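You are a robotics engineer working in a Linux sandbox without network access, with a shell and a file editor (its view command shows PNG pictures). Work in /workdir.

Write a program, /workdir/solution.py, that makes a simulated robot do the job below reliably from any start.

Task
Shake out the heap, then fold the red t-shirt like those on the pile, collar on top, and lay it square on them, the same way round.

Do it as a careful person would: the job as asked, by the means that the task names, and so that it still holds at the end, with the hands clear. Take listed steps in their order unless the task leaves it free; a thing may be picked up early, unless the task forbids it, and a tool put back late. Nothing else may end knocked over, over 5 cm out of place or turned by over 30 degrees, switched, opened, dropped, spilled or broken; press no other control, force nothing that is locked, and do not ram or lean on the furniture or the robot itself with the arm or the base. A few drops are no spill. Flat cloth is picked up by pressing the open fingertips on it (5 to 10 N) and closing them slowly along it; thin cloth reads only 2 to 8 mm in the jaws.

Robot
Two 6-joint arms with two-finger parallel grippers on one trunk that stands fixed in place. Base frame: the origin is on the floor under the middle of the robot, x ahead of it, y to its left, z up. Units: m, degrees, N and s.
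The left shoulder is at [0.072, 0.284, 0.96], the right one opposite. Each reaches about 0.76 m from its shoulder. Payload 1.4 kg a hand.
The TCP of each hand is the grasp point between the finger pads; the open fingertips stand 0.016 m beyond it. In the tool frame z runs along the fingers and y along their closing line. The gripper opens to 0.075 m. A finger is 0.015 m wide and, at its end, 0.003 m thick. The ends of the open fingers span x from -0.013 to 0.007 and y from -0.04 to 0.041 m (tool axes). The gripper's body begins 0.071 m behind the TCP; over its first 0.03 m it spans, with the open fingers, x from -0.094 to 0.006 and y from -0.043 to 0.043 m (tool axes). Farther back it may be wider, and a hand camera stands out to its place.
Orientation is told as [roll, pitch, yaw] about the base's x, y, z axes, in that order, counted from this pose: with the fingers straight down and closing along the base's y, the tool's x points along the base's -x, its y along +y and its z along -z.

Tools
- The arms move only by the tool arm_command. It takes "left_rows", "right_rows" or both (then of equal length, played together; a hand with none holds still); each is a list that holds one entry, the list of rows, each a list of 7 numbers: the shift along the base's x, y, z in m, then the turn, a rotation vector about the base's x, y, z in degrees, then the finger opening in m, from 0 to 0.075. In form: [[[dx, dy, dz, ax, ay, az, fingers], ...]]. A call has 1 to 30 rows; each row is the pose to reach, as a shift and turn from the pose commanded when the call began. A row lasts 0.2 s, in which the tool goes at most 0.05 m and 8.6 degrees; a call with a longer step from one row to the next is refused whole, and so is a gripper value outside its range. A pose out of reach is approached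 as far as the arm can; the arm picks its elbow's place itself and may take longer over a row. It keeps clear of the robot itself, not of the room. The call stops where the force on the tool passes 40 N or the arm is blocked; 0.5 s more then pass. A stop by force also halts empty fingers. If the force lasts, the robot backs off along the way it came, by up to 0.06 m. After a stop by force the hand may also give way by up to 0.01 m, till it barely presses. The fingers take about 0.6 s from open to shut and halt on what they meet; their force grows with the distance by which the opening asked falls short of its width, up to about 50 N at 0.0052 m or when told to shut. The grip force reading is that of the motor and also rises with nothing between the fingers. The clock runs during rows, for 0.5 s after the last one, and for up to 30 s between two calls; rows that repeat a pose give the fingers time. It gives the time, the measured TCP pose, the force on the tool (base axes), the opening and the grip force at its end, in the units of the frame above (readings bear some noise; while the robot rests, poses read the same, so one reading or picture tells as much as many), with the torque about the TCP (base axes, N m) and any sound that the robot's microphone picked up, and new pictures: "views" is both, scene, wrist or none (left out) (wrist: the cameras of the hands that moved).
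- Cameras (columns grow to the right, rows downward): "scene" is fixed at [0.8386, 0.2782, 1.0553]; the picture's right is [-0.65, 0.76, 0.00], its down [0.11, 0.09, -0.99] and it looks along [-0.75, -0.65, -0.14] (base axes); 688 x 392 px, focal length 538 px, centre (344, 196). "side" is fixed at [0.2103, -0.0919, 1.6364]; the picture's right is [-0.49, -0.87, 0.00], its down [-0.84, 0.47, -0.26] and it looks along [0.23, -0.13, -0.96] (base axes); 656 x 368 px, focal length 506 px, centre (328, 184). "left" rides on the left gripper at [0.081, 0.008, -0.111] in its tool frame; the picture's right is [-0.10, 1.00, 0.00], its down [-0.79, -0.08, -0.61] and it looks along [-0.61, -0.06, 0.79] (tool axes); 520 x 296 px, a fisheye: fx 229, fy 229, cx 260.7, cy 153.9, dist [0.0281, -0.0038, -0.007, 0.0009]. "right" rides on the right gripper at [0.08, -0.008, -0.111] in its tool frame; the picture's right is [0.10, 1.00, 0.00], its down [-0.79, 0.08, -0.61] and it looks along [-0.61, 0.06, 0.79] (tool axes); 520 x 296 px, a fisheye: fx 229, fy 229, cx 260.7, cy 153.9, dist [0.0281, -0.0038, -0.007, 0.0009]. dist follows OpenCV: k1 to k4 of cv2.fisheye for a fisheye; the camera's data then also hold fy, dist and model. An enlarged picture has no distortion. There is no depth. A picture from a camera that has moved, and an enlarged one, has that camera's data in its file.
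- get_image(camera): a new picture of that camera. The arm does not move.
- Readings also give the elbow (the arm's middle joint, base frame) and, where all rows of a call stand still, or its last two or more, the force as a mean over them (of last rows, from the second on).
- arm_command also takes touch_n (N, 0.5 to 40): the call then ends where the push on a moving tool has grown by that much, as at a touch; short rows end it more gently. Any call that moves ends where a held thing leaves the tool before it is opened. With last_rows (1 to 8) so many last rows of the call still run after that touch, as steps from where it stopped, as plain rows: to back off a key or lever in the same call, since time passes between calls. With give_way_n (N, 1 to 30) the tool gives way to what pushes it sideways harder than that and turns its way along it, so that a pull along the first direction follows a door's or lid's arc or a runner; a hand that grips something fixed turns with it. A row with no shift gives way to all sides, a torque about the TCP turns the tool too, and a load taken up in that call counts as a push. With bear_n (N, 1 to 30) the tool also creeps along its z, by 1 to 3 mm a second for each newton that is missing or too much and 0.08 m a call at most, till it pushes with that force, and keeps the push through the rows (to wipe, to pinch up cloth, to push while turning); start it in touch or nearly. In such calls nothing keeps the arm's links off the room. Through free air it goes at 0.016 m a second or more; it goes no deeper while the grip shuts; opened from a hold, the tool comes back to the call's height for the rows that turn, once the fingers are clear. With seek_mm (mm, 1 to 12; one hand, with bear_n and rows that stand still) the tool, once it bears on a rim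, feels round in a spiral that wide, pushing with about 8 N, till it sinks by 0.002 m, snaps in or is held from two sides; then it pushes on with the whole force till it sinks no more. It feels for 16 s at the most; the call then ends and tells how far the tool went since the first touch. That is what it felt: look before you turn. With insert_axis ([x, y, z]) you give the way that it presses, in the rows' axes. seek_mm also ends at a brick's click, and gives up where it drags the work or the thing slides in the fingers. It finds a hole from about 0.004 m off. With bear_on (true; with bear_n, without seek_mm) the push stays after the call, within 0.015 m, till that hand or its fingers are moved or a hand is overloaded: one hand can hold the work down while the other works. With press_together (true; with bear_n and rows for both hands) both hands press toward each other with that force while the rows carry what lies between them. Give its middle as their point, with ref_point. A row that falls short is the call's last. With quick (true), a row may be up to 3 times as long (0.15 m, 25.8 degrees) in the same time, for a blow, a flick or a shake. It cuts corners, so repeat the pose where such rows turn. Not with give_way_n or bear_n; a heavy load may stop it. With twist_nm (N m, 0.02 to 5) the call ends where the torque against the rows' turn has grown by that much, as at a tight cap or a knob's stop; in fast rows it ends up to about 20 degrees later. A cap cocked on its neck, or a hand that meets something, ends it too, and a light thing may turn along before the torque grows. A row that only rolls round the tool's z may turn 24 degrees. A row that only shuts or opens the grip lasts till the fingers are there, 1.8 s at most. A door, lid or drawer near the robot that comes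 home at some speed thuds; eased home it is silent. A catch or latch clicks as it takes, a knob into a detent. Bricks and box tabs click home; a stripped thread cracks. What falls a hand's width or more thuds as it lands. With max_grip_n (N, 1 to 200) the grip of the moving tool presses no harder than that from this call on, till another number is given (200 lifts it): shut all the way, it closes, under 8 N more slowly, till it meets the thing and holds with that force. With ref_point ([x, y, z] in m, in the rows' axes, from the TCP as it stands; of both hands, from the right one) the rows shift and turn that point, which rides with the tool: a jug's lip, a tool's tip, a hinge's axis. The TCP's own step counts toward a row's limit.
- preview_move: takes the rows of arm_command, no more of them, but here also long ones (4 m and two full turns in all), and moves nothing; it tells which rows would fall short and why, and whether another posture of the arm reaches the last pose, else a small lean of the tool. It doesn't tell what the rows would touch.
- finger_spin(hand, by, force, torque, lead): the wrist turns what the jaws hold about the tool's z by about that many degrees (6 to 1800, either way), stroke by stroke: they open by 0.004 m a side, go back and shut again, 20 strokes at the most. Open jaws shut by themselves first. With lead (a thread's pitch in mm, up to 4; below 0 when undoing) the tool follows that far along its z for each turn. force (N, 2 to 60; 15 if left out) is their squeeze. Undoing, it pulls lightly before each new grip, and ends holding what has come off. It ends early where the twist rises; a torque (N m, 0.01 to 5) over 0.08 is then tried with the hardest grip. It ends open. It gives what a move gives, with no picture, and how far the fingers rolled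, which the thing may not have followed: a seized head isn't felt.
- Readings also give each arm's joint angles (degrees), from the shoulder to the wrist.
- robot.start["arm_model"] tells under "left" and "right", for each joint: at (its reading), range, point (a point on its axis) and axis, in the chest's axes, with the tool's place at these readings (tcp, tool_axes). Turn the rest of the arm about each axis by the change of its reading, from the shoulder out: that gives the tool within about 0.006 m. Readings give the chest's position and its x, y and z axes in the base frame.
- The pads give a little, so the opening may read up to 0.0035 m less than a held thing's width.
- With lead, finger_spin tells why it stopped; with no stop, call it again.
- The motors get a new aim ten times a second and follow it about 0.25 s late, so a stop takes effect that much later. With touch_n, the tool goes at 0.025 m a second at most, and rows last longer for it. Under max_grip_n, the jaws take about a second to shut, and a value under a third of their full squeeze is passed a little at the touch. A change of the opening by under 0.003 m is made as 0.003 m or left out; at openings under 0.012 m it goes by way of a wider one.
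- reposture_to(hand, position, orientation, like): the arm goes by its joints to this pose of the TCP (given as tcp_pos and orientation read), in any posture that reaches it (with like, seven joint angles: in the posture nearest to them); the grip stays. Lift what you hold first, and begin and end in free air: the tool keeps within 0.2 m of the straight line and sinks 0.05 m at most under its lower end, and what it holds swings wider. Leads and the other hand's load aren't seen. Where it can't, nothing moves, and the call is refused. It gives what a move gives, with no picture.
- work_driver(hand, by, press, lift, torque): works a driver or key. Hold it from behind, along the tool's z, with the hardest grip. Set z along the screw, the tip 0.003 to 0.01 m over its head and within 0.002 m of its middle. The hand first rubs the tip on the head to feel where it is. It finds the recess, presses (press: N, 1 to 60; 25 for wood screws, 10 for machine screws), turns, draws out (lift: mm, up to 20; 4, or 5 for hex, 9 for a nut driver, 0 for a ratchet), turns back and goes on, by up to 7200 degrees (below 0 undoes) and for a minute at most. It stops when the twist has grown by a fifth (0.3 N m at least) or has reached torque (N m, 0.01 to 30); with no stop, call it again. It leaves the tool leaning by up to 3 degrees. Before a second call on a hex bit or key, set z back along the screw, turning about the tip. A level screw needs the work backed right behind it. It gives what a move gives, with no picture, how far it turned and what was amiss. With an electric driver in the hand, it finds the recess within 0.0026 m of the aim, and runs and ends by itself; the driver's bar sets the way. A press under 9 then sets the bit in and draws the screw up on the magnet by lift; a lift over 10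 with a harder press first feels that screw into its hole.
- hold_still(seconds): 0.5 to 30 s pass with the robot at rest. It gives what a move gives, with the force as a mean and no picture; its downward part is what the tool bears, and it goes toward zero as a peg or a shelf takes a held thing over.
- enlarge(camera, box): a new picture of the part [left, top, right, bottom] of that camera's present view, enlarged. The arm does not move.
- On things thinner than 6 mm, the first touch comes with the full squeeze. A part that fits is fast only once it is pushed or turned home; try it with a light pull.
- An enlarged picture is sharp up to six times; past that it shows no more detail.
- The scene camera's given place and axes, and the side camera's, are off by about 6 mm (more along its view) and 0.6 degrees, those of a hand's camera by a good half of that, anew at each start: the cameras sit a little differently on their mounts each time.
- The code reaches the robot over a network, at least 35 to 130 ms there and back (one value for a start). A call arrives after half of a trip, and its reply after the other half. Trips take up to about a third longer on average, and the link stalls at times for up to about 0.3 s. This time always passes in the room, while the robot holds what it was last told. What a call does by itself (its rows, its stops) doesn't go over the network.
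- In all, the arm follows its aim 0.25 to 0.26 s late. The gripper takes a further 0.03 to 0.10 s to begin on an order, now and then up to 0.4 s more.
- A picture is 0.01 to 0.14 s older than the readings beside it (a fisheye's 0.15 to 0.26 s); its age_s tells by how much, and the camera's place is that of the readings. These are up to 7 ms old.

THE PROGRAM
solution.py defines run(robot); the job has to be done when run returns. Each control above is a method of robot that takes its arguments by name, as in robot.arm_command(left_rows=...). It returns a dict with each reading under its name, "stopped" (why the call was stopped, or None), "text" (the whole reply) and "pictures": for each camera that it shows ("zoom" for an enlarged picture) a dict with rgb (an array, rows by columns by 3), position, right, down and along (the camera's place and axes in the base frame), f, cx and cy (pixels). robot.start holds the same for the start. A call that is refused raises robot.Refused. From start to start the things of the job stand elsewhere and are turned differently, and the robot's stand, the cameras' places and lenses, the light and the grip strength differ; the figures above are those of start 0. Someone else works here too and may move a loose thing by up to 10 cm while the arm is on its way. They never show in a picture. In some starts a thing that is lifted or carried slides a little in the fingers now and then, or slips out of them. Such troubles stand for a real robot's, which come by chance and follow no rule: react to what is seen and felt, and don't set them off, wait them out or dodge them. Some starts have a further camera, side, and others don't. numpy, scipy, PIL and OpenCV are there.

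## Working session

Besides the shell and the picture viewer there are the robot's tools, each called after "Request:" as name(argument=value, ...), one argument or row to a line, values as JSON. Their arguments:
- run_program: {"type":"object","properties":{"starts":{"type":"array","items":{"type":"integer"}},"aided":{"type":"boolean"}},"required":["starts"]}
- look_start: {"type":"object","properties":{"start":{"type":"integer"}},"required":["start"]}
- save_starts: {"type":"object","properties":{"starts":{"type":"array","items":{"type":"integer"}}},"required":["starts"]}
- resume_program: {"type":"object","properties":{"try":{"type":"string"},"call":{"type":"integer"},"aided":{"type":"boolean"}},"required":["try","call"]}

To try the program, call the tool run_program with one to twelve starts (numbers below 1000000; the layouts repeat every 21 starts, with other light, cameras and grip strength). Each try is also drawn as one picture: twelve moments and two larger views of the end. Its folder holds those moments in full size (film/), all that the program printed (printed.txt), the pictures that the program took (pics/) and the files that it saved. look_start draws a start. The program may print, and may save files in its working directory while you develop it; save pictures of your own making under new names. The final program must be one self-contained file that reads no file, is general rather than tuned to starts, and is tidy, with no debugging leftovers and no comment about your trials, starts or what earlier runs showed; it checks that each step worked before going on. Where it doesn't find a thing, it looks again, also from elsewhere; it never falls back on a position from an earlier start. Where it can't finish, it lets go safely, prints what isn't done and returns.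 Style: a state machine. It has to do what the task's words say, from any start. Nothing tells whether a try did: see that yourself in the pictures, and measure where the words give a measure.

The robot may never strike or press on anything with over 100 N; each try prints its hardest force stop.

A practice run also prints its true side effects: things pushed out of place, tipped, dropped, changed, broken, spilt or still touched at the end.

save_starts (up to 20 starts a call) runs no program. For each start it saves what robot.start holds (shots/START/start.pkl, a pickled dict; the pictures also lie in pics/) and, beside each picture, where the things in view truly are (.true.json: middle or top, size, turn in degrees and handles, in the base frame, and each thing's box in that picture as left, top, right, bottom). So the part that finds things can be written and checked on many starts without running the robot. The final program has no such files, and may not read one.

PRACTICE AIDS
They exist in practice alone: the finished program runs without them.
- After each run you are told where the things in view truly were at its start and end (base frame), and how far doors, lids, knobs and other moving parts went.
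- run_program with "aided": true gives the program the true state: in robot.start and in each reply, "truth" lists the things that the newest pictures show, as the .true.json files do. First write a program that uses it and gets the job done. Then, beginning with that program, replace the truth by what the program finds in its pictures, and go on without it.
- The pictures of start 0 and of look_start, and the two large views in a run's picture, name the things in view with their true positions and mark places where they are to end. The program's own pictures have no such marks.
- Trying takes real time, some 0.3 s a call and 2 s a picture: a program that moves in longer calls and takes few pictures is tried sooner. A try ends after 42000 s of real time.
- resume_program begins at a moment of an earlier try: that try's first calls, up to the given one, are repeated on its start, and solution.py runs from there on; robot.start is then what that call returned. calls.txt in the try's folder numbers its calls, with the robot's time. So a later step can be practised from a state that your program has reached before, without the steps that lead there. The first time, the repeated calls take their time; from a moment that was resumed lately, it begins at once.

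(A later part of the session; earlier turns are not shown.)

```bash
cd /workdir; cat src/p8_job.py
```

```text
# ----------------------------------------------------------------- the job

MIDDLE, RIGHT, FAR_RIGHT = np.array([(0.48, 0.), (0.5, -0.33), (0.52, -0.72)])
WORK_AREA = Box(0.55, 0., 0, [0.35, 0.24])
CLEAR_NECKLINE = 7.5
MOST_VISITS = {'inspect_shirt': 14, 'fetch_pile': 12, 'return_pile': 14}


class Job:
    """A state machine: each state looks, checks what was done before, takes one step and returns the next state."""

    def __init__(self, robot):
        self.arms, self.eyes = Arms(robot), Eyes(robot)
        self.visits = Counter()
        self.tray = self.tray_home = self.pile = self.pile_home = None
        self.shirt_at, self.shirt, self.parcel = RIGHT, None, None
        self.laid, self.hem_shakes, self.sleeve_shakes, self.necklines = None, 0, 0, []
        self.pile_away, self.stacked, self.given_up = False, False, False
        self.not_done = []

    def run(self):
        state = self.find_table
        while state:
            self.visits[state.__name__] += 1
            if self.visits[state.__name__] > MOST_VISITS.get(state.__name__, 6):
                state = self.give_up(state)
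                continue
            try:
                state = state()
            except Trouble as trouble:
                print(f'{state.__name__}: {trouble}')
                self.free_hands()
        print('Not done: ' + '; '.join(self.not_done) if self.not_done else 'The shirt lies folded on the pile.')

    def give_up(self, state):
        """Note what is left undone and go on to what can still be put back."""
        if state == self.finish:
            return None
        if state == self.return_tray:
            self.not_done.append('the tray is not back in its place')
            return self.finish
        if state == self.return_pile:
            self.not_done.append('the pile is not back in its place')
        else:
            self.not_done.append(f'the shirt is not folded on the pile ({state.__name__} failed)')
        self.given_up = True
        if self.pile_away and state != self.return_pile:
            return self.return_pile
        return self.return_tray if self.tray_home else self.finish

    def free_hands(self):
        """Put down whatever the hands still hold, and raise them."""
        arms = self.arms
        for _ in range(3):
            try:
                path = arms.path()
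                carrying = [h for h in HANDS if arms.holds(h) and arms.aim[h][0][2] > TABLE_Z + 0.2]
                if len(carrying) == 1:
                    idle = other(carrying[0])
                    path.fingers(0.04, [idle]).to({idle: ASIDE[idle]}, by_joints=True)
                for x, z, lean in ((0.55, 1.15, 75), (0.56, 0.9, 45), (self.hem_x + 0.1, 0.78, 10)) if carrying else ():
                    y, half_span = 0.05 * self.pile_away, 0.125 * (len(carrying) - 1)
                    path.to({h: leaning(h, [x, y + SIDE[h] * half_span, z], 0, lean) for h in carrying})
                low = [h for h in HANDS if path.at[h][0][2] < TABLE_Z + 0.2]
                draw_back(let_go(path), low).by(0.04 * UP, low).run(max_grip_n=200)
                return arms.get_in_step()
            except Trouble as trouble:
                print(f'freeing the hands: {trouble}')

    # ---- looking

    @property
    def hem_x(self):
        """How far from the robot to lay the hem."""
        return np.clip(self.eyes.corner[0] + 0.025, 0.27, 0.41)

    def look(self, point):
        goals = {'right': viewpoint(point)}
        if np.linalg.norm(self.arms.aim['left'][0] - ASIDE['left'][0]) > 0.02:
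            goals['left'] = ASIDE['left']
        path = self.arms.path(*goals).to(goals, by_joints=True, opening=0.).wait(2)
        return self.eyes.survey(path.run(views='wrist'), 'right')

    def find(self, name, finder, point):
        """Look for a thing where it should be, then all along the table; returns it and the view."""
        for place in (point, point + [0, 0.12], point - [0, 0.12], MIDDLE, RIGHT, FAR_RIGHT):
            view = self.look(place)
            thing = finder(self.eyes, view)
            if thing:
                return thing, view
        raise Trouble(f'the {name} is not to be seen')

    def find_shirt(self):
        cloth = self.find('shirt', find_cloth, self.shirt_at)[0]
        if cloth.top.in_sight(cloth.outline).mean() < 0.95 and np.linalg.norm(cloth.middle - self.shirt_at) > 0.04:
            cloth = self.find('shirt', find_cloth, cloth.middle)[0]
        self.shirt_at = cloth.middle
        return cloth

    # ---- making room

    def find_table(self):
        arms, eyes = self.arms, self.eyes
        if not eyes.calibrate(arms.reply):
            swing = 12 * self.visits['find_table']
            goals = {'left': forward('left', [swing - 30, 2, 44, 81, 60, 112]), 'right': viewpoint(MIDDLE - [0, swing / 500])}
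            if not eyes.calibrate(arms.path().to(goals, by_joints=True, opening=0.).wait(2).run(views='wrist')):
                raise Trouble("the table's corner is not to be seen")
        near, left = eyes.corner
        goals = {'left': leaning('left', [near + 0.07, left - 0.08, 0.83], 0, -16), 'right': viewpoint(MIDDLE)}
        eyes.calibrate(arms.path().to(goals, by_joints=True, opening=0.).wait(2).run(views='wrist'))
        return self.park_tray

    def park_tray(self):
        """Slide the tray out of the only place that both hands reach."""
        self.tray = self.find('tray', find_tray, self.tray.origin if self.tray else MIDDLE)[0].lengthwise(45)
        if WORK_AREA.gap(self.tray.place, self.tray.half) > 0:
            return self.inspect_shirt
        self.tray_home = self.tray_home or self.tray
        self.tray = slide_tray(self.arms, self.tray, Frame(min(self.eyes.corner[0] + 0.54, 0.79), -0.39, 0))
        return self.park_tray

    # ---- spreading the shirt out

    def inspect_shirt(self):
        """Judge how the shirt lies, and take the step that brings it nearer to lying flat on its face.

        Hanging by its hem lets the shoulders fall out, and hanging by its sleeves lets the hem fall out.
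        """
        cloth = self.find_shirt()
        if self.laid == 'crossed':
            return self.shake_by_ends(cloth, [[cloth.tip(*end) for end in zip((100, 55), self.crossed_sleeves)]])
        corners, likeness = cloth.hem()
        if self.laid == 'upright' and likeness > 0.6:
            left, right = corners
            self.shirt, half = cloth.body(Frame(*(left + right) / 2, heading(left - right) - 90), HALF_WIDTH)
            flaw = cloth.flaw(self.shirt, half)
            if not flaw and self.face_up(cloth):
                return self.cross_sleeves(cloth)
            if not flaw and self.shirt.origin[0] > self.hem_x + 0.05:
                self.take_hem(cloth, corners).draw_to(self.hem_x)
                self.laid = 'upright'
                return self.inspect_shirt
            if not flaw and abs(self.shirt.angle) < 9 and abs(self.shirt.origin[1]) < 0.04:
                return self.fold_left
            if self.hem_shakes < 2:
                return self.shake_by_hem(cloth, corners)
        if self.laid and self.sleeve_shakes < 3:
            self.sleeve_shakes += 1
            return self.shake_by_ends(cloth, [cloth.sleeve_tips() if self.laid == 'upright' else cloth.sleeve_tips_askew()])
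        self.sleeve_shakes, pairs = 0, cloth.far_ends()
        return self.shake_by_ends(cloth, pairs[:max(3, len(pairs) // 15)])

    def face_up(self, cloth):
        """Whether the front of the collar shows; after two turns, the face that shows it better counts as the front."""
        self.necklines.append(neckline(self.eyes, cloth.view, cloth.neck(self.shirt), CLOTH_Z))
        return self.necklines[-1] > (CLEAR_NECKLINE if len(self.necklines) < 3 else max(CLEAR_NECKLINE, np.mean(self.necklines)))

    def grips(self, cloth, tips, inset, yaws, free):
        points = [np.maximum(cloth.inside(tip, inset), [self.eyes.corner[0] + 0.012, -np.inf]) for tip in tips]
        return {h: fingertips_at(h, at_height(point, PINCH_Z), yaw, free) for h, point, yaw in zip(HANDS, points, yaws)}

    def take(self, cloth, poses, opening):
        path = self.arms.path().fingers(opening)
        path.to({h: (p + [0, SIDE[h] * 0.04, 0.12], R) for h, (p, R) in poses.items()}, by_joints=True)
        pinch(path, shifted(poses, aim(path, cloth, poses, opening)), opening, lift=0.03)
        self.shirt_at, self.laid = MIDDLE, None
        return Spread(self.arms)

    def take_hem(self, cloth, corners):
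        return self.take(cloth, self.grips(cloth, corners, 0.014, (0, 0), 25), 0.04)

    def shake_by_ends(self, cloth, pairs):
        """Take the shirt by the first of these pairs of tips that the hands reach, and shake it out."""
        inset, opening = (0.014, 0.035) if self.laid else (0.008, 0.03)
        for tips in pairs:
            try:
                poses = self.grips(cloth, tips, inset, [heading(tip - BASE[h][:2]) for h, tip in zip(HANDS, tips)], 30)
            except Trouble:
                continue
            held = self.take(cloth, poses, opening)
            held.lift()
            held.stretch(0.28)
            held.shake()
            held.stretch(0.28)
            held.lay_away(self.hem_x)
            self.hem_shakes, self.laid = 0, 'askew' if held.half_span > 0.255 else 'upright'
            return self.inspect_shirt
        return self.draw_to_middle(cloth)

    def draw_to_middle(self, cloth):
        """Only one hand reaches the shirt: it lays it where both do."""
        hand = 'left' if self.shirt_at[1] > 0 else 'right'
        tip = cloth.tip(heading(np.array([self.hem_x, 0]) - self.shirt_at))
        point = at_height(cloth.inside(tip, 0.012), PINCH_Z)
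        path = self.arms.path().to({other(hand): ASIDE[other(hand)]}, by_joints=True)
        pinch(path, {hand: fingertips_at(hand, point, heading(point - BASE[hand]), 60)}, lift=0.03)
        path.to({hand: leaning(hand, [self.hem_x + 0.12, -SIDE[hand] * 0.06, 0.79], SIDE[hand] * -40)}, step=0.035)
        draw_back(let_go(path, [hand]), [hand]).run()
        self.shirt_at, self.laid = MIDDLE, None
        return self.inspect_shirt

    def shake_by_hem(self, cloth, corners):
        held = self.take_hem(cloth, corners)
        self.hem_shakes += 1
        held.lift()
        held.stretch(HALF_WIDTH - 0.01)
        if self.hem_shakes > 1:
            held.shake()
        held.fling(self.hem_x)
        self.laid = 'upright'
        return self.inspect_shirt

    @property
    def crossed_sleeves(self):
        return np.array([(self.hem_x + 0.05, 0.12), (np.clip(self.hem_x + 0.25, 0.58, 0.64), -0.02)])

    def cross_sleeves(self, cloth):
        """Lay the sleeves down crossed: when each hand then takes the other one, the shirt turns over."""
        points = {h: self.shirt.world(cloth.sleeve_hold(self.shirt, SIDE[h]) * [1, SIDE[h]]) for h in HANDS}
        poses = {h: nearest_to(h, at_height(point, PINCH_Z), self.shirt.angle, 15) for h, point in points.items()}
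        self.take(cloth, poses, 0.035).lay_crossed(*self.crossed_sleeves)
        self.laid = 'crossed'
        return self.inspect_shirt

    # ---- folding

    def start_over(self, flaw):
        print(f'starting over: {flaw}')
        self.laid, self.stacked = None, False
        return self.return_pile if self.pile_away else self.inspect_shirt

    def fold_left(self):
        return self.fold('left', self.fold_right)

    def fold_right(self):
        return self.fold('right', self.fold_in_half)

    def fold(self, hand, then):
        cloth, side = self.find_shirt(), SIDE[hand]
        shirt = self.shirt = cloth.follow(self.shirt, side)
        flaw = cloth.flaw_of_side(shirt, side) or hand == 'right' and cloth.flaw_of_fold(shirt, 1)
        if flaw:
            return self.start_over(flaw)
        fold_side(self.arms, cloth, shirt, hand)
        return then

    def fold_in_half(self):
        cloth = self.find_shirt()
        strip, half = cloth.body(self.shirt, FOLD_LINE)
        strip = Frame(*strip.origin, heading(cloth.neck(self.shirt).origin - strip.origin))
        flaw = cloth.flaw_of_fold(strip, 1) or cloth.flaw_of_fold(strip, -1)
        if flaw:
            return self.start_over(flaw)
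        fold_hem_to_collar(self.arms, cloth, strip, max(half, 0.08))
        self.shirt_at = np.array([0.55, strip.origin[1]])
        return self.turn_round

    def find_parcel(self, angle):
        """The folded shirt, headed for its collar, which lies roughly this way; None if it has come undone."""
        parcel = find_parcel(self.eyes, self.find_shirt().view, TABLE_Z)
        parcel = parcel and parcel.turned_to(angle)
        return parcel if parcel and (abs(2 * parcel.half - [PARCEL_LENGTH, 2 * FOLD_LINE]) < 0.03).all() else None

    def turn_round(self):
        """Turn the folded shirt so that, flipped onto the pile, it has its collar where the pile's are."""
        parcel = self.find_parcel(0)
        if not parcel:
            return self.start_over('the folded shirt is not square')
        swing_round(self.arms, parcel, max(0.29, self.eyes.corner[0] - 0.02))
        self.shirt_at = MIDDLE
        return self.check_turn

    def check_turn(self):
        self.parcel = self.find_parcel(180)
        if not self.parcel or abs(wrap(self.parcel.angle - 180)) > 25:
            return self.start_over('the folded shirt did not turn as a whole')
        return self.fetch_pile

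    # ---- stacking

    def slide_pile(self, goal, tolerance, holds_for, move, obstacles):
        """Slide the pile one arc further; returns False once it is at the goal, or can't come nearer."""
        def allowed(places):
            free = [box.gap(places, self.pile.half) > 0.02 for box in obstacles if box]
            return np.all(free + [places[:, 0] > self.eyes.corner[0] + 0.05], axis=0)

        plan = plan_slide(self.pile, goal, np.array(tolerance), holds_for, allowed)
        if plan:
            self.pile_away = True
            move(self.arms, plan[0], self.pile.place, plan[1])
            self.pile = Box(*plan[1], self.pile.half)
        return bool(plan)

    def fetch_pile(self):
        pile, view = self.find('pile', find_pile, self.pile.origin if self.pile else FAR_RIGHT)
        if not self.pile_away:
            pile = pile.lengthwise(0)
            ends = [neckline(self.eyes, view, pile.moved([sign * pile.half[0], 0], 90 - 90 * sign), PILE_TOP) for sign in (1, -1)]
            self.pile = self.pile_home = pile.turned_to(pile.angle + (180 if ends[1] > max(2 * ends[0], CLEAR_NECKLINE) else 0))
        self.pile = Box(*pile.lengthwise(self.pile.angle).place, self.pile_home.half)
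        beside = self.parcel.corners()[:, 1].min() - self.pile.half[1] - 0.045
        goal = np.array([max(0.42, self.eyes.corner[0] + 0.08), min(beside, -0.22), 0])
        if self.slide_pile(goal, (0.02, 0.015, 6), tow_holds, tow, [self.tray, self.parcel]):
            return self.fetch_pile
        if np.linalg.norm(self.pile.origin - goal[:2]) > 0.06:
            raise Trouble('the pile cannot be brought within reach of both hands')
        return self.stack

    def stack(self):
        parcel = self.find_parcel(self.parcel.angle)
        if not parcel:
            return self.start_over('the folded shirt has come undone')
        lay_on_pile(self.arms, parcel, TABLE_Z, self.pile)
        return self.check_stack

    def check_stack(self):
        parcel = find_parcel(self.eyes, self.look(self.pile.origin), PILE_TOP)
        parcel = parcel and parcel.turned_to(self.pile.angle)
        if not parcel or (abs(parcel.half - self.pile.half) > 0.02).any():
            self.shirt_at = self.pile.origin
            return self.start_over('the shirt came undone on the pile')
        if abs(self.pile.local(parcel.corners()) - self.pile.local(self.pile.corners())).max() > 0.03 and self.visits['check_stack'] < 3:
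            lay_on_pile(self.arms, parcel, PILE_TOP, self.pile)
            return self.check_stack
        self.stacked = True
        return self.return_pile

    # ---- tidying up

    def return_pile(self):
        pile = self.find('pile', find_stack if self.stacked else find_pile, self.pile.origin)[0]
        self.pile = Box(*pile.turned_to(self.pile.angle).place, self.pile_home.half)
        if self.slide_pile(self.pile_home.place, (0.014, 0.014, 7), push_holds, push, [self.tray]):
            return self.return_pile
        if np.linalg.norm(self.pile.origin - self.pile_home.origin) > 0.045:
            raise Trouble('the pile cannot be pushed to its place')
        self.pile_away = False
        return self.return_tray if self.stacked or self.given_up else self.inspect_shirt

    def return_tray(self):
        home = self.tray_home
        if home:
            self.tray = self.find('tray', find_tray, self.tray.origin)[0].lengthwise(45)
        if not home or np.linalg.norm(self.tray.origin - home.origin) < 0.03 and abs(self.tray.angle - home.angle) < 14:
            return self.finish
        self.tray = slide_tray(self.arms, self.tray, home)
        return self.return_tray

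    def finish(self):
        self.arms.path().to(ASIDE, by_joints=True, opening=0.04).run()


def run(robot):
    Job(robot).run()
```

```bash
cd /workdir; cat /tmp/j6.py; cat fake.py; cat ed.py; cat /tmp/k1.py; ls /tmp/*.py | tr '\n' ' '; nproc; free -g | head -2
```

```text
import sys; sys.path.insert(0,'/tmp')
from j2 import *
X=pickle.load(open('/tmp/j2.pkl','rb'))
M=np.array([[-.2,.62,-.65,1.05,.05,0],[.33,.1,0,0,1,0],[0,0,0,0,0,1]])
A=np.array([x[:6] for x in X.values()]); th=np.linalg.lstsq(M.T,A.T,rcond=None)[0].T; print('modes sd',th.std(0),'rest sd',(A-th@M).std(0),'mean',(A-th@M).mean(0))
B=np.vstack([M*np.array([2.3,1.2,2.3])[:,None],np.eye(6)*.4])
o1=[];o2=[]
for R,d in D.items():
    obs=[o for o in d['obs'] if o['n']<=1]; x=np.r_[d['est']*1000,np.zeros(18+6*len(obs))]
    for scale in(10,3,.7):
        def err(x):
            m=np.concatenate([mis(o,x[:2]/1000,x[2:20].reshape(2,9)[HANDS.index(o['h'])]@B,own*[.5,.5,.5,2.5,2.5,2.5]) for o,own in zip(obs,x[20:].reshape(-1,6))])
            return np.r_[.8*np.sign(m)*np.sqrt(np.log1p((m/scale)**2)),x[2:]]
        x=least_squares(err,x,max_nfev=20).x
    s=''
    for i,h in enumerate(HANDS):
        dq=x[2:20].reshape(2,9)[i]@B; ps=fingertips_at(h,[.65,SIDE[h]*.2,.742]); q=inverse(h,*ps)
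        e=[(forward(h,q+v)[0]-ps[0])*1000 for v in(dq,X[R,h][:6])]; s+=f' | {h[0]} {e[0].round().astype(int)} {e[1].round().astype(int)}'; o2.append(np.r_[e[0],e[1]]*([1,SIDE[h],1]*2))
    o1.append(np.r_[d['est']-d['corner'],x[:2]/1000-d['corner']]*1000); print(R[-2:],o1[-1].round().astype(int),s,flush=True)
o1=np.array(o1); o2=np.array(o2); print('corner old/new mean',o1.mean(0).round(1),'sd',o1.std(0).round(1)); print('far tcp: sd of full fit',o2[:,3:].std(0),'after prediction',(o2[:,3:]-o2[:,:3]).std(0),(o2[:,3:]-o2[:,:3]).mean(0))
"""Kinematic stand-in to catch crashes and unreachable rows: python3 fake.py RUN:CALL ..."""
import sys,os,pickle,runpy,re,json,glob; sys.path.insert(0,'/workdir/src')
from dev import *
import prog; from prog import *
sys.path.insert(0,'/workdir'); from coll import arm_gap,body_gap
class Fake:
    class Refused(Exception): pass
    def __init__(s,spec):
        T={}; run,c=spec.split(':'); L=load(run); L=L[:int(c)+1] if int(c)>=0 else L; s.start={}; pics={}
        for _,_,_,r in L:
            s.start.update(r); pics.update(r.get('pictures',{}))
            for t in r.get('truth',[]): T[t['name']]=t
        pics.setdefault('zoom',pics['scene']); s.start['pictures']=pics
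        s.start['truth']=list(T.values()); s.start['stopped']=None; s.start['text']=''; s.r=dict(s.start); s.t0=s.r['t']; s.p={h:read_pose(s.r,h) for h in HANDS}; s.bad=[]; s.close=[]; s.n=0
    def arm_command(s,**kw):
        r=s.r=dict(s.r); s.n+=1; seq={h:[s.p[h]]*31 for h in HANDS}
        for h in HANDS:
            if h+'_rows' not in kw: continue
            rows=np.array(kw[h+'_rows'][0]); k=3 if kw.get('quick') else 1; prev=np.zeros(7)
            for i,w in enumerate(rows):
                assert np.linalg.norm(w[:3]-prev[:3])<=.05*k and np.linalg.norm(to_rotvec(from_rotvec(w[3:6])@from_rotvec(prev[3:6]).T))<=8.6*k,('step',h); prev=w
                p,R=s.p[h][0]+w[:3],from_rotvec(w[3:6])@s.p[h][1]
                seq[h][i]=(p,R)
                if slack(h,p,R)<0: s.bad.append((s.n,h,i,p,inverse(h,p,R)))
            s.p[h]=p,R; r[h+'_tcp_pos']=list(p); r[h+'_orientation']=list(Rotation.from_matrix(R@DOWN).as_euler('xyz',degrees=True)); r[h+'_gripper_width']=max(w[6],.003)
        ok=[i for i in range(len(rows)) if all(inverse(h,*seq[h][i]) is not None for h in HANDS)]
        if ok:
            g=min((arm_gap({h:seq[h][i] for h in HANDS}),i) for i in ok); b=min((body_gap(h,*seq[h][i]),i,h) for i in ok for h in HANDS)
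            if g[0]<.035 or b[0]<.015: s.close.append(f'call {s.n} arm {g[0]:.3f}@{g[1]} body {b[0]:.3f}@{b[1]}{b[2][0]}')
        r['t']=r['t']+.2*len(rows)+.6; return r
    def __getattr__(s,n): return lambda **kw:s.r
if __name__=='__main__':
  for spec in sys.argv[1:]:
    n=re.search(r'(\d+)(:-?\d+)?$',spec).group(1); d=f'/tmp/fake_start{n}'; os.makedirs(d,exist_ok=True); os.chdir(d); os.system('rm -f *'); f=Fake(spec)
    if os.path.exists('/tmp/patch.py'): exec(open('/tmp/patch.py').read())
    try: runpy.run_path('/workdir/solution.py')['run'](f)
    except Exception as e:
        import traceback; print(n,[l.strip()[:130] for l in traceback.format_exc().splitlines() if "File" in l or "Error" in l or 'Trouble' in l][-5:])
    print(spec,'t %.0f'%(f.r['t']-f.t0),len(f.bad),f.bad[:3],f.close)
def edit(f,*pairs):
    f='/workdir/src/'+f; s=open(f).read()
    for a,b in pairs:
        if isinstance(a,tuple): i=s.index(a[0]); j=s.index(a[1],i) if a[1] else len(s); s=s[:i]+b+s[j:]
        else:
            assert a in s,(f,a); s=s.replace(a,b)
    open(f,'w').write(s)
import sys; sys.path.insert(0,'/workdir/src'); sys.path.insert(0,'/workdir')
from fake import *
f=Fake('016_start13:0'); A=Arms(f)
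class C:
    offset=lambda *a:np.zeros(2)
    sleeve_hold=lambda s,F,side:np.array([min(.32,.69-F.origin[0]),s.v]); v=.21
    hem_corner=lambda *a:np.array([0,.16])
    inside=lambda s,t,i:np.array(t)
    tip=lambda s,d,near:np.array(near)
C=C(); J=Job(f); J.arms=A
only=sys.argv[1:]
def test(name,fn,pt=MIDDLE):
    if only and not any(o in name for o in only): return
    A.path().to({'left':ASIDE['left'],'right':viewpoint(pt)},by_joints=True,opening=0.).run()
    f.bad=[]; f.close=[]; f.n=0; t=f.r['t']
    try: fn(); A.path().to({'left':ASIDE['left'],'right':viewpoint(pt)},by_joints=True,opening=0.).run(); e=''
    except Exception as x: e=repr(x)
    print(name,'t %.0f'%(f.r['t']-t),e,'bad',len(f.bad),[(b[:3],b[3].round(2),None if b[4] is None else b[4].round()) for b in f.bad[:2]],f.close)
if __name__=='__main__':
  for e in(.2,.25,.3,.35,.4):
    J.eyes.corner=np.array([e,.35]); hx=J.hem_x; print('hem_x',hx)
    S=J.shirt=Frame(hx,0,0); T=lambda *p:[np.array(q) for q in p]
    def span(v):
        def st(s,most): s.half_span=min(v,most)
        Spread.stretch=st
    span(.148)
    test(' fling',lambda:J.shake_by_hem(C,T((hx+.01,.15),(hx+.01,-.15))))
    test(' cross',lambda:J.cross_sleeves(C))
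    test(' draw',lambda:J.take_hem(C,T((.385,.15),(.385,-.15))).draw_to(hx))
    span(.22); test(' swap',lambda:J.shake_by_ends(C,[J.crossed_sleeves]))
    test(' heap',lambda:J.shake_by_ends(C,[T((e+.06,-.19),(e+.135,-.35))]))
    test(' sleeves',lambda:J.shake_by_ends(C,[T((min(hx+.33,.66),.22),(min(hx+.33,.66),-.22))]))
    span(.27); test(' diag',lambda:J.shake_by_ends(C,[T((hx+.3,.22),(hx+.03,-.15))]))
    for C.v in(.17,.215):
      for h in HANDS: test(' fold '+h,lambda:fold_side(A,C,Frame(hx,-.01,3),h))
    test(' half',lambda:fold_hem_to_collar(A,C,S,.085))
    test(' swing',lambda:swing_round(A,Box(.54,-.02,-4,[.102,.087]),max(.29,hx-.045)))
    P=Box(max(.42,hx+.055),-.24,2,[.102,.087])
    test(' lay',lambda:lay_on_pile(A,Box(max(.29,hx-.045)+.2,-.02,-177,[.107,.087]),TABLE_Z,P))
    test(' relay',lambda:lay_on_pile(A,P,PILE_TOP,P))
/tmp/a.py /tmp/a1.py /tmp/a2.py /tmp/a3.py /tmp/a4.py /tmp/a5.py /tmp/a6.py /tmp/a7.py /tmp/c1.py /tmp/c2.py /tmp/e1.py /tmp/e2.py /tmp/edit1.py /tmp/f1.py /tmp/fit.py /tmp/g1.py /tmp/g2.py /tmp/g3.py /tmp/j1.py /tmp/j2.py /tmp/j3.py /tmp/j4.py /tmp/j5.py /tmp/j6.py /tmp/k1.py /tmp/k2.py /tmp/k3.py /tmp/k4.py /tmp/k5.py /tmp/n1.py /tmp/n2.py /tmp/o1.py /tmp/o2.py /tmp/o3.py /tmp/p6_old.py /tmp/s1.py /tmp/t.py /tmp/t1.py /tmp/t2.py /tmp/t3.py /tmp/t4.py /tmp/t5.py /tmp/t6.py /tmp/t7.py /tmp/t8.py /tmp/v.py /tmp/v1.py 2
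               total        used        free      shared  buff/cache   available
Mem:               3           0           3           0           0           3
```

```bash
cd /workdir; cat tops.py seq.py /tmp/e1.py /tmp/e2.py; cat /tmp/a7.py; ls runs | tail -15
```

```text
"""tops.py RUN[:calls] ... [-w half] : top views of the surveys around the red cloth -> view/a.jpg"""
import sys,os; sys.path.insert(0,'/workdir/src')
from dev import *
from prog import *
def eyes_for(run):
    E=Eyes(None); L=load(run)
    if L[0][3]['t']>1: E.calibrate(load('008_start13')[0][3]); E.calibrate(load('011_start13')[1][3]); return E,L,0
    E.calibrate(L[0][3]); k=0
    for n,_,kw,r in L[1:]:
        if not r.get('pictures'): continue
        ok=E.corner is not None; E.calibrate(r); k=n
        if ok: break
    return E,L,k
def surveys(run,calls=None):
    E,L,k=eyes_for(run); S=[(n,r) for n,name,_,r in L if n>k and name=='arm_command' and 'right' in r.get('pictures',{})]
    if calls: S=[s for c in calls for s in([S[c]] if c<0 else [s for s in S if s[0]==c])]
    for n,r in S: yield n,E,E.survey(r,'right')
if __name__=='__main__':
    a=sys.argv[1:]; o=dict(w=.3,c=6,z=CLOTH_Z,p=.0025)
    while a[0].startswith('-'): o[a[0][1]]=float(a[1]); a=a[2:]
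    ims=[]
    for spec in a:
        run,*c=spec.split(':')
        for n,E,v in surveys(run,c and [int(x) for x in c[0].split(',')]):
            cl=find_cloth(E,v); x,y=(cl.points.min(0)+cl.points.max(0))/2 if cl else (.5,0); w=o['w']
            im=picture(E.top(v,o['z'],(x-w,x+w,y-w,y+w),o['p'])); cv2.putText(im,f"{run.replace('_start',':')} #{n} {x:.2f},{y:.2f}",(2,11),0,.38,(255,0,0),1); ims.append(im)
    if os.path.exists('view/a.jpg'): os.remove('view/a.jpg')
    sheet(ims,int(o['c']))
"""seq.py RUN N,N.. [max per row] : one row of shirt top views per start -> view/a.jpg"""
import sys,os; sys.path.insert(0,'/workdir'); 
from tops import *
run=sys.argv[1]; K=int(sys.argv[3]) if len(sys.argv)>3 else 9; skip=int(sys.argv[4]) if len(sys.argv)>4 else 0; ims=[]
for s in sys.argv[2].split(','):
    R=f'{run}_start{s}'; txt=open(f'/workdir/runs/{R}/log.txt').read().split('\n'); calls={}; n=0
    for i,l in enumerate(txt):
        if l.startswith('#'): n=int(l[1:].split()[0])
        if 'find_cloth' in l: calls[n]=next((x.split()[1].replace('shake_by_','') for x in txt[i+1:i+9] if x.startswith(('  >','=='))),'')
    row=[]; last=None; L=load(R)
    for n,E,v in surveys(R,list(calls)):
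        t=next((t for t in L[n][3].get('truth',[]) if t['name'].startswith('red')),None)
        if t and last is not None and abs(np.array(t['own_corners'])-last).max()<.01: continue
        last=t and np.array(t['own_corners']); y=0 if not t or abs(t['centre'][1])<.15 else t['centre'][1]
        top=E.top(v,CLOTH_Z,(.19,.87,y-.29,y+.29),.58/(1600//K)); im=picture(top)
        if t:
            for c,col in zip(t['own_corners']+[t['neck']],((0,255,0),(255,0,0),(0,160,0),(255,160,0),(0,255,255))): cv2.circle(im,tuple(px(top,c)),3,col,-1)
        cv2.putText(im,f"{s} #{n} {t and t['lies_open']} {calls[n]}",(2,11),0,.4,(255,0,0),1); row.append(im)
    row=row[skip:skip+K]; ims+=row+[np.zeros_like(im)]*(K-len(row))
if os.path.exists('view/a.jpg'): os.remove('view/a.jpg')
sheet(ims,K)
import sys; sys.path.insert(0,'/workdir')
from tops import *
ims=[]
run=sys.argv[1]
for s in sys.argv[2].split(','):
    R=f'{run}_start{s}'; txt=open(f'/workdir/runs/{R}/log.txt').read().split('\n'); calls={}; n=0; st=''
    for l in txt:
        if l.startswith('#'): n=int(l[1:].split()[0])
        if l.startswith('=='): st=l.split()[1]
        if ('find_parcel' in l or 'find_stack' in l or 'find_pile' in l): calls[n]=(st,l)
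    keys=list(calls)
    sel=[k for k in keys if calls[k][0]=='turn_round'][:1]+[k for k in keys if calls[k][0]=='check_turn'][:1]+[k for k in keys if calls[k][0]=='fetch_pile'][-1:]+[k for k in keys if calls[k][0]=='check_stack'][-1:]+[k for k in keys if calls[k][0]=='return_pile'][-1:]
    row=[]
    for n,E,v in surveys(R,sel):
        m=re.search(r'Box\(\[\s*(\S+)\s+(\S+)',calls[n][1].split('->')[1]); x,y=(float(m[1]),float(m[2])) if m else (.45,-.2)
        z=.755 if calls[n][0] in('turn_round','check_turn') else .78 if calls[n][0]=='fetch_pile' else .795
        im=picture(E.top(v,z,(x-.17,x+.17,y-.16,y+.16),.0012)); cv2.putText(im,f"{s} #{n} {calls[n][0]}",(2,11),0,.4,(255,0,0),1); row.append(im)
    ims+=row+[np.zeros_like(im)]*(5-len(row))
sheet(ims,5)
import sys; sys.path.insert(0,'/workdir/src')
from dev import *
run=sys.argv[1]
for s in sys.argv[2].split(','):
    R=f'{run}_start{s}'; txt=open(f'/workdir/runs/{R}/log.txt').read().split('\n'); L=load(R); print('---',s); last=None
    for l in txt:
        if l.startswith('==') and l.split()[1] in('fold_left','fold_right','fold_in_half','turn_round','check_turn','check_stack'):
            n=int(l.split()[3])+1
            t=next((t for t in L[n][3].get('truth',[]) if t['name'].startswith('red')),None) if n<len(L) else None
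            if t:
                c=np.array(t['corners']); print(l.split()[1],n,'top',t['top_z'],'mid z',t['centre'][2],'corner z',c[:,2],'sides',np.linalg.norm((c-np.roll(c,1,0))[:,:2],axis=1),'hem/shoulder',np.array(t['own_corners'])[:,2])
import sys,glob,re,pickle; sys.path.insert(0,'/workdir')
from tops import *
rows=[]
for d in sorted(glob.glob('runs/028_*')+glob.glob('runs/029_*')):
    R=d[5:]; E,L,k=eyes_for(R); o={h:[] for h in HANDS}
    for (n,name,kw,r),(n2,name2,kw2,r2) in zip(L[1:],L[2:]):
        if name!='arm_command' or name2!='arm_command': continue
        for h in HANDS:
            if h+'_rows' in kw and h+'_rows' in kw2 and kw[h+'_rows'][0][-1][6]>.02 and kw2[h+'_rows'][0][-1][6]==0 and r[h+'_tcp_pos'][2]<.79:
                p,Rm=read_pose(r,h); tip=p+FINGERTIP*Rm[:,2]; rr=np.linalg.norm((tip-BASE[h])[:2]); F=r[h+'_force'][2]
                o[h].append((rr,tip[2]-.74,F,r2[h+'_gripper_width'])); rows.append((R,h,E.wrist_error[h],tip,np.delete(r[h+'_joint angles'],2),F,r2[h+'_gripper_width']))
    for h in HANDS:
        a=np.array(sorted(o[h])); 
        print(R[-2:],h[0],E.wrist_error[h].round(1),' '.join('%.2f:%+d(%d)'%(x[0],x[1]*1000,x[2]) for x in a[np.unique(np.linspace(0,len(a)-1,8).round().astype(int))]) if len(a) else '')
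pickle.dump(rows,open('/tmp/a7.pkl','wb'))
028_start54
028_start55
028_start60
029_start63
029_start64
029_start66
029_start67
029_start70
029_start71
029_start73
029_start75
029_start76
029_start77
029_start79
029_start81
```

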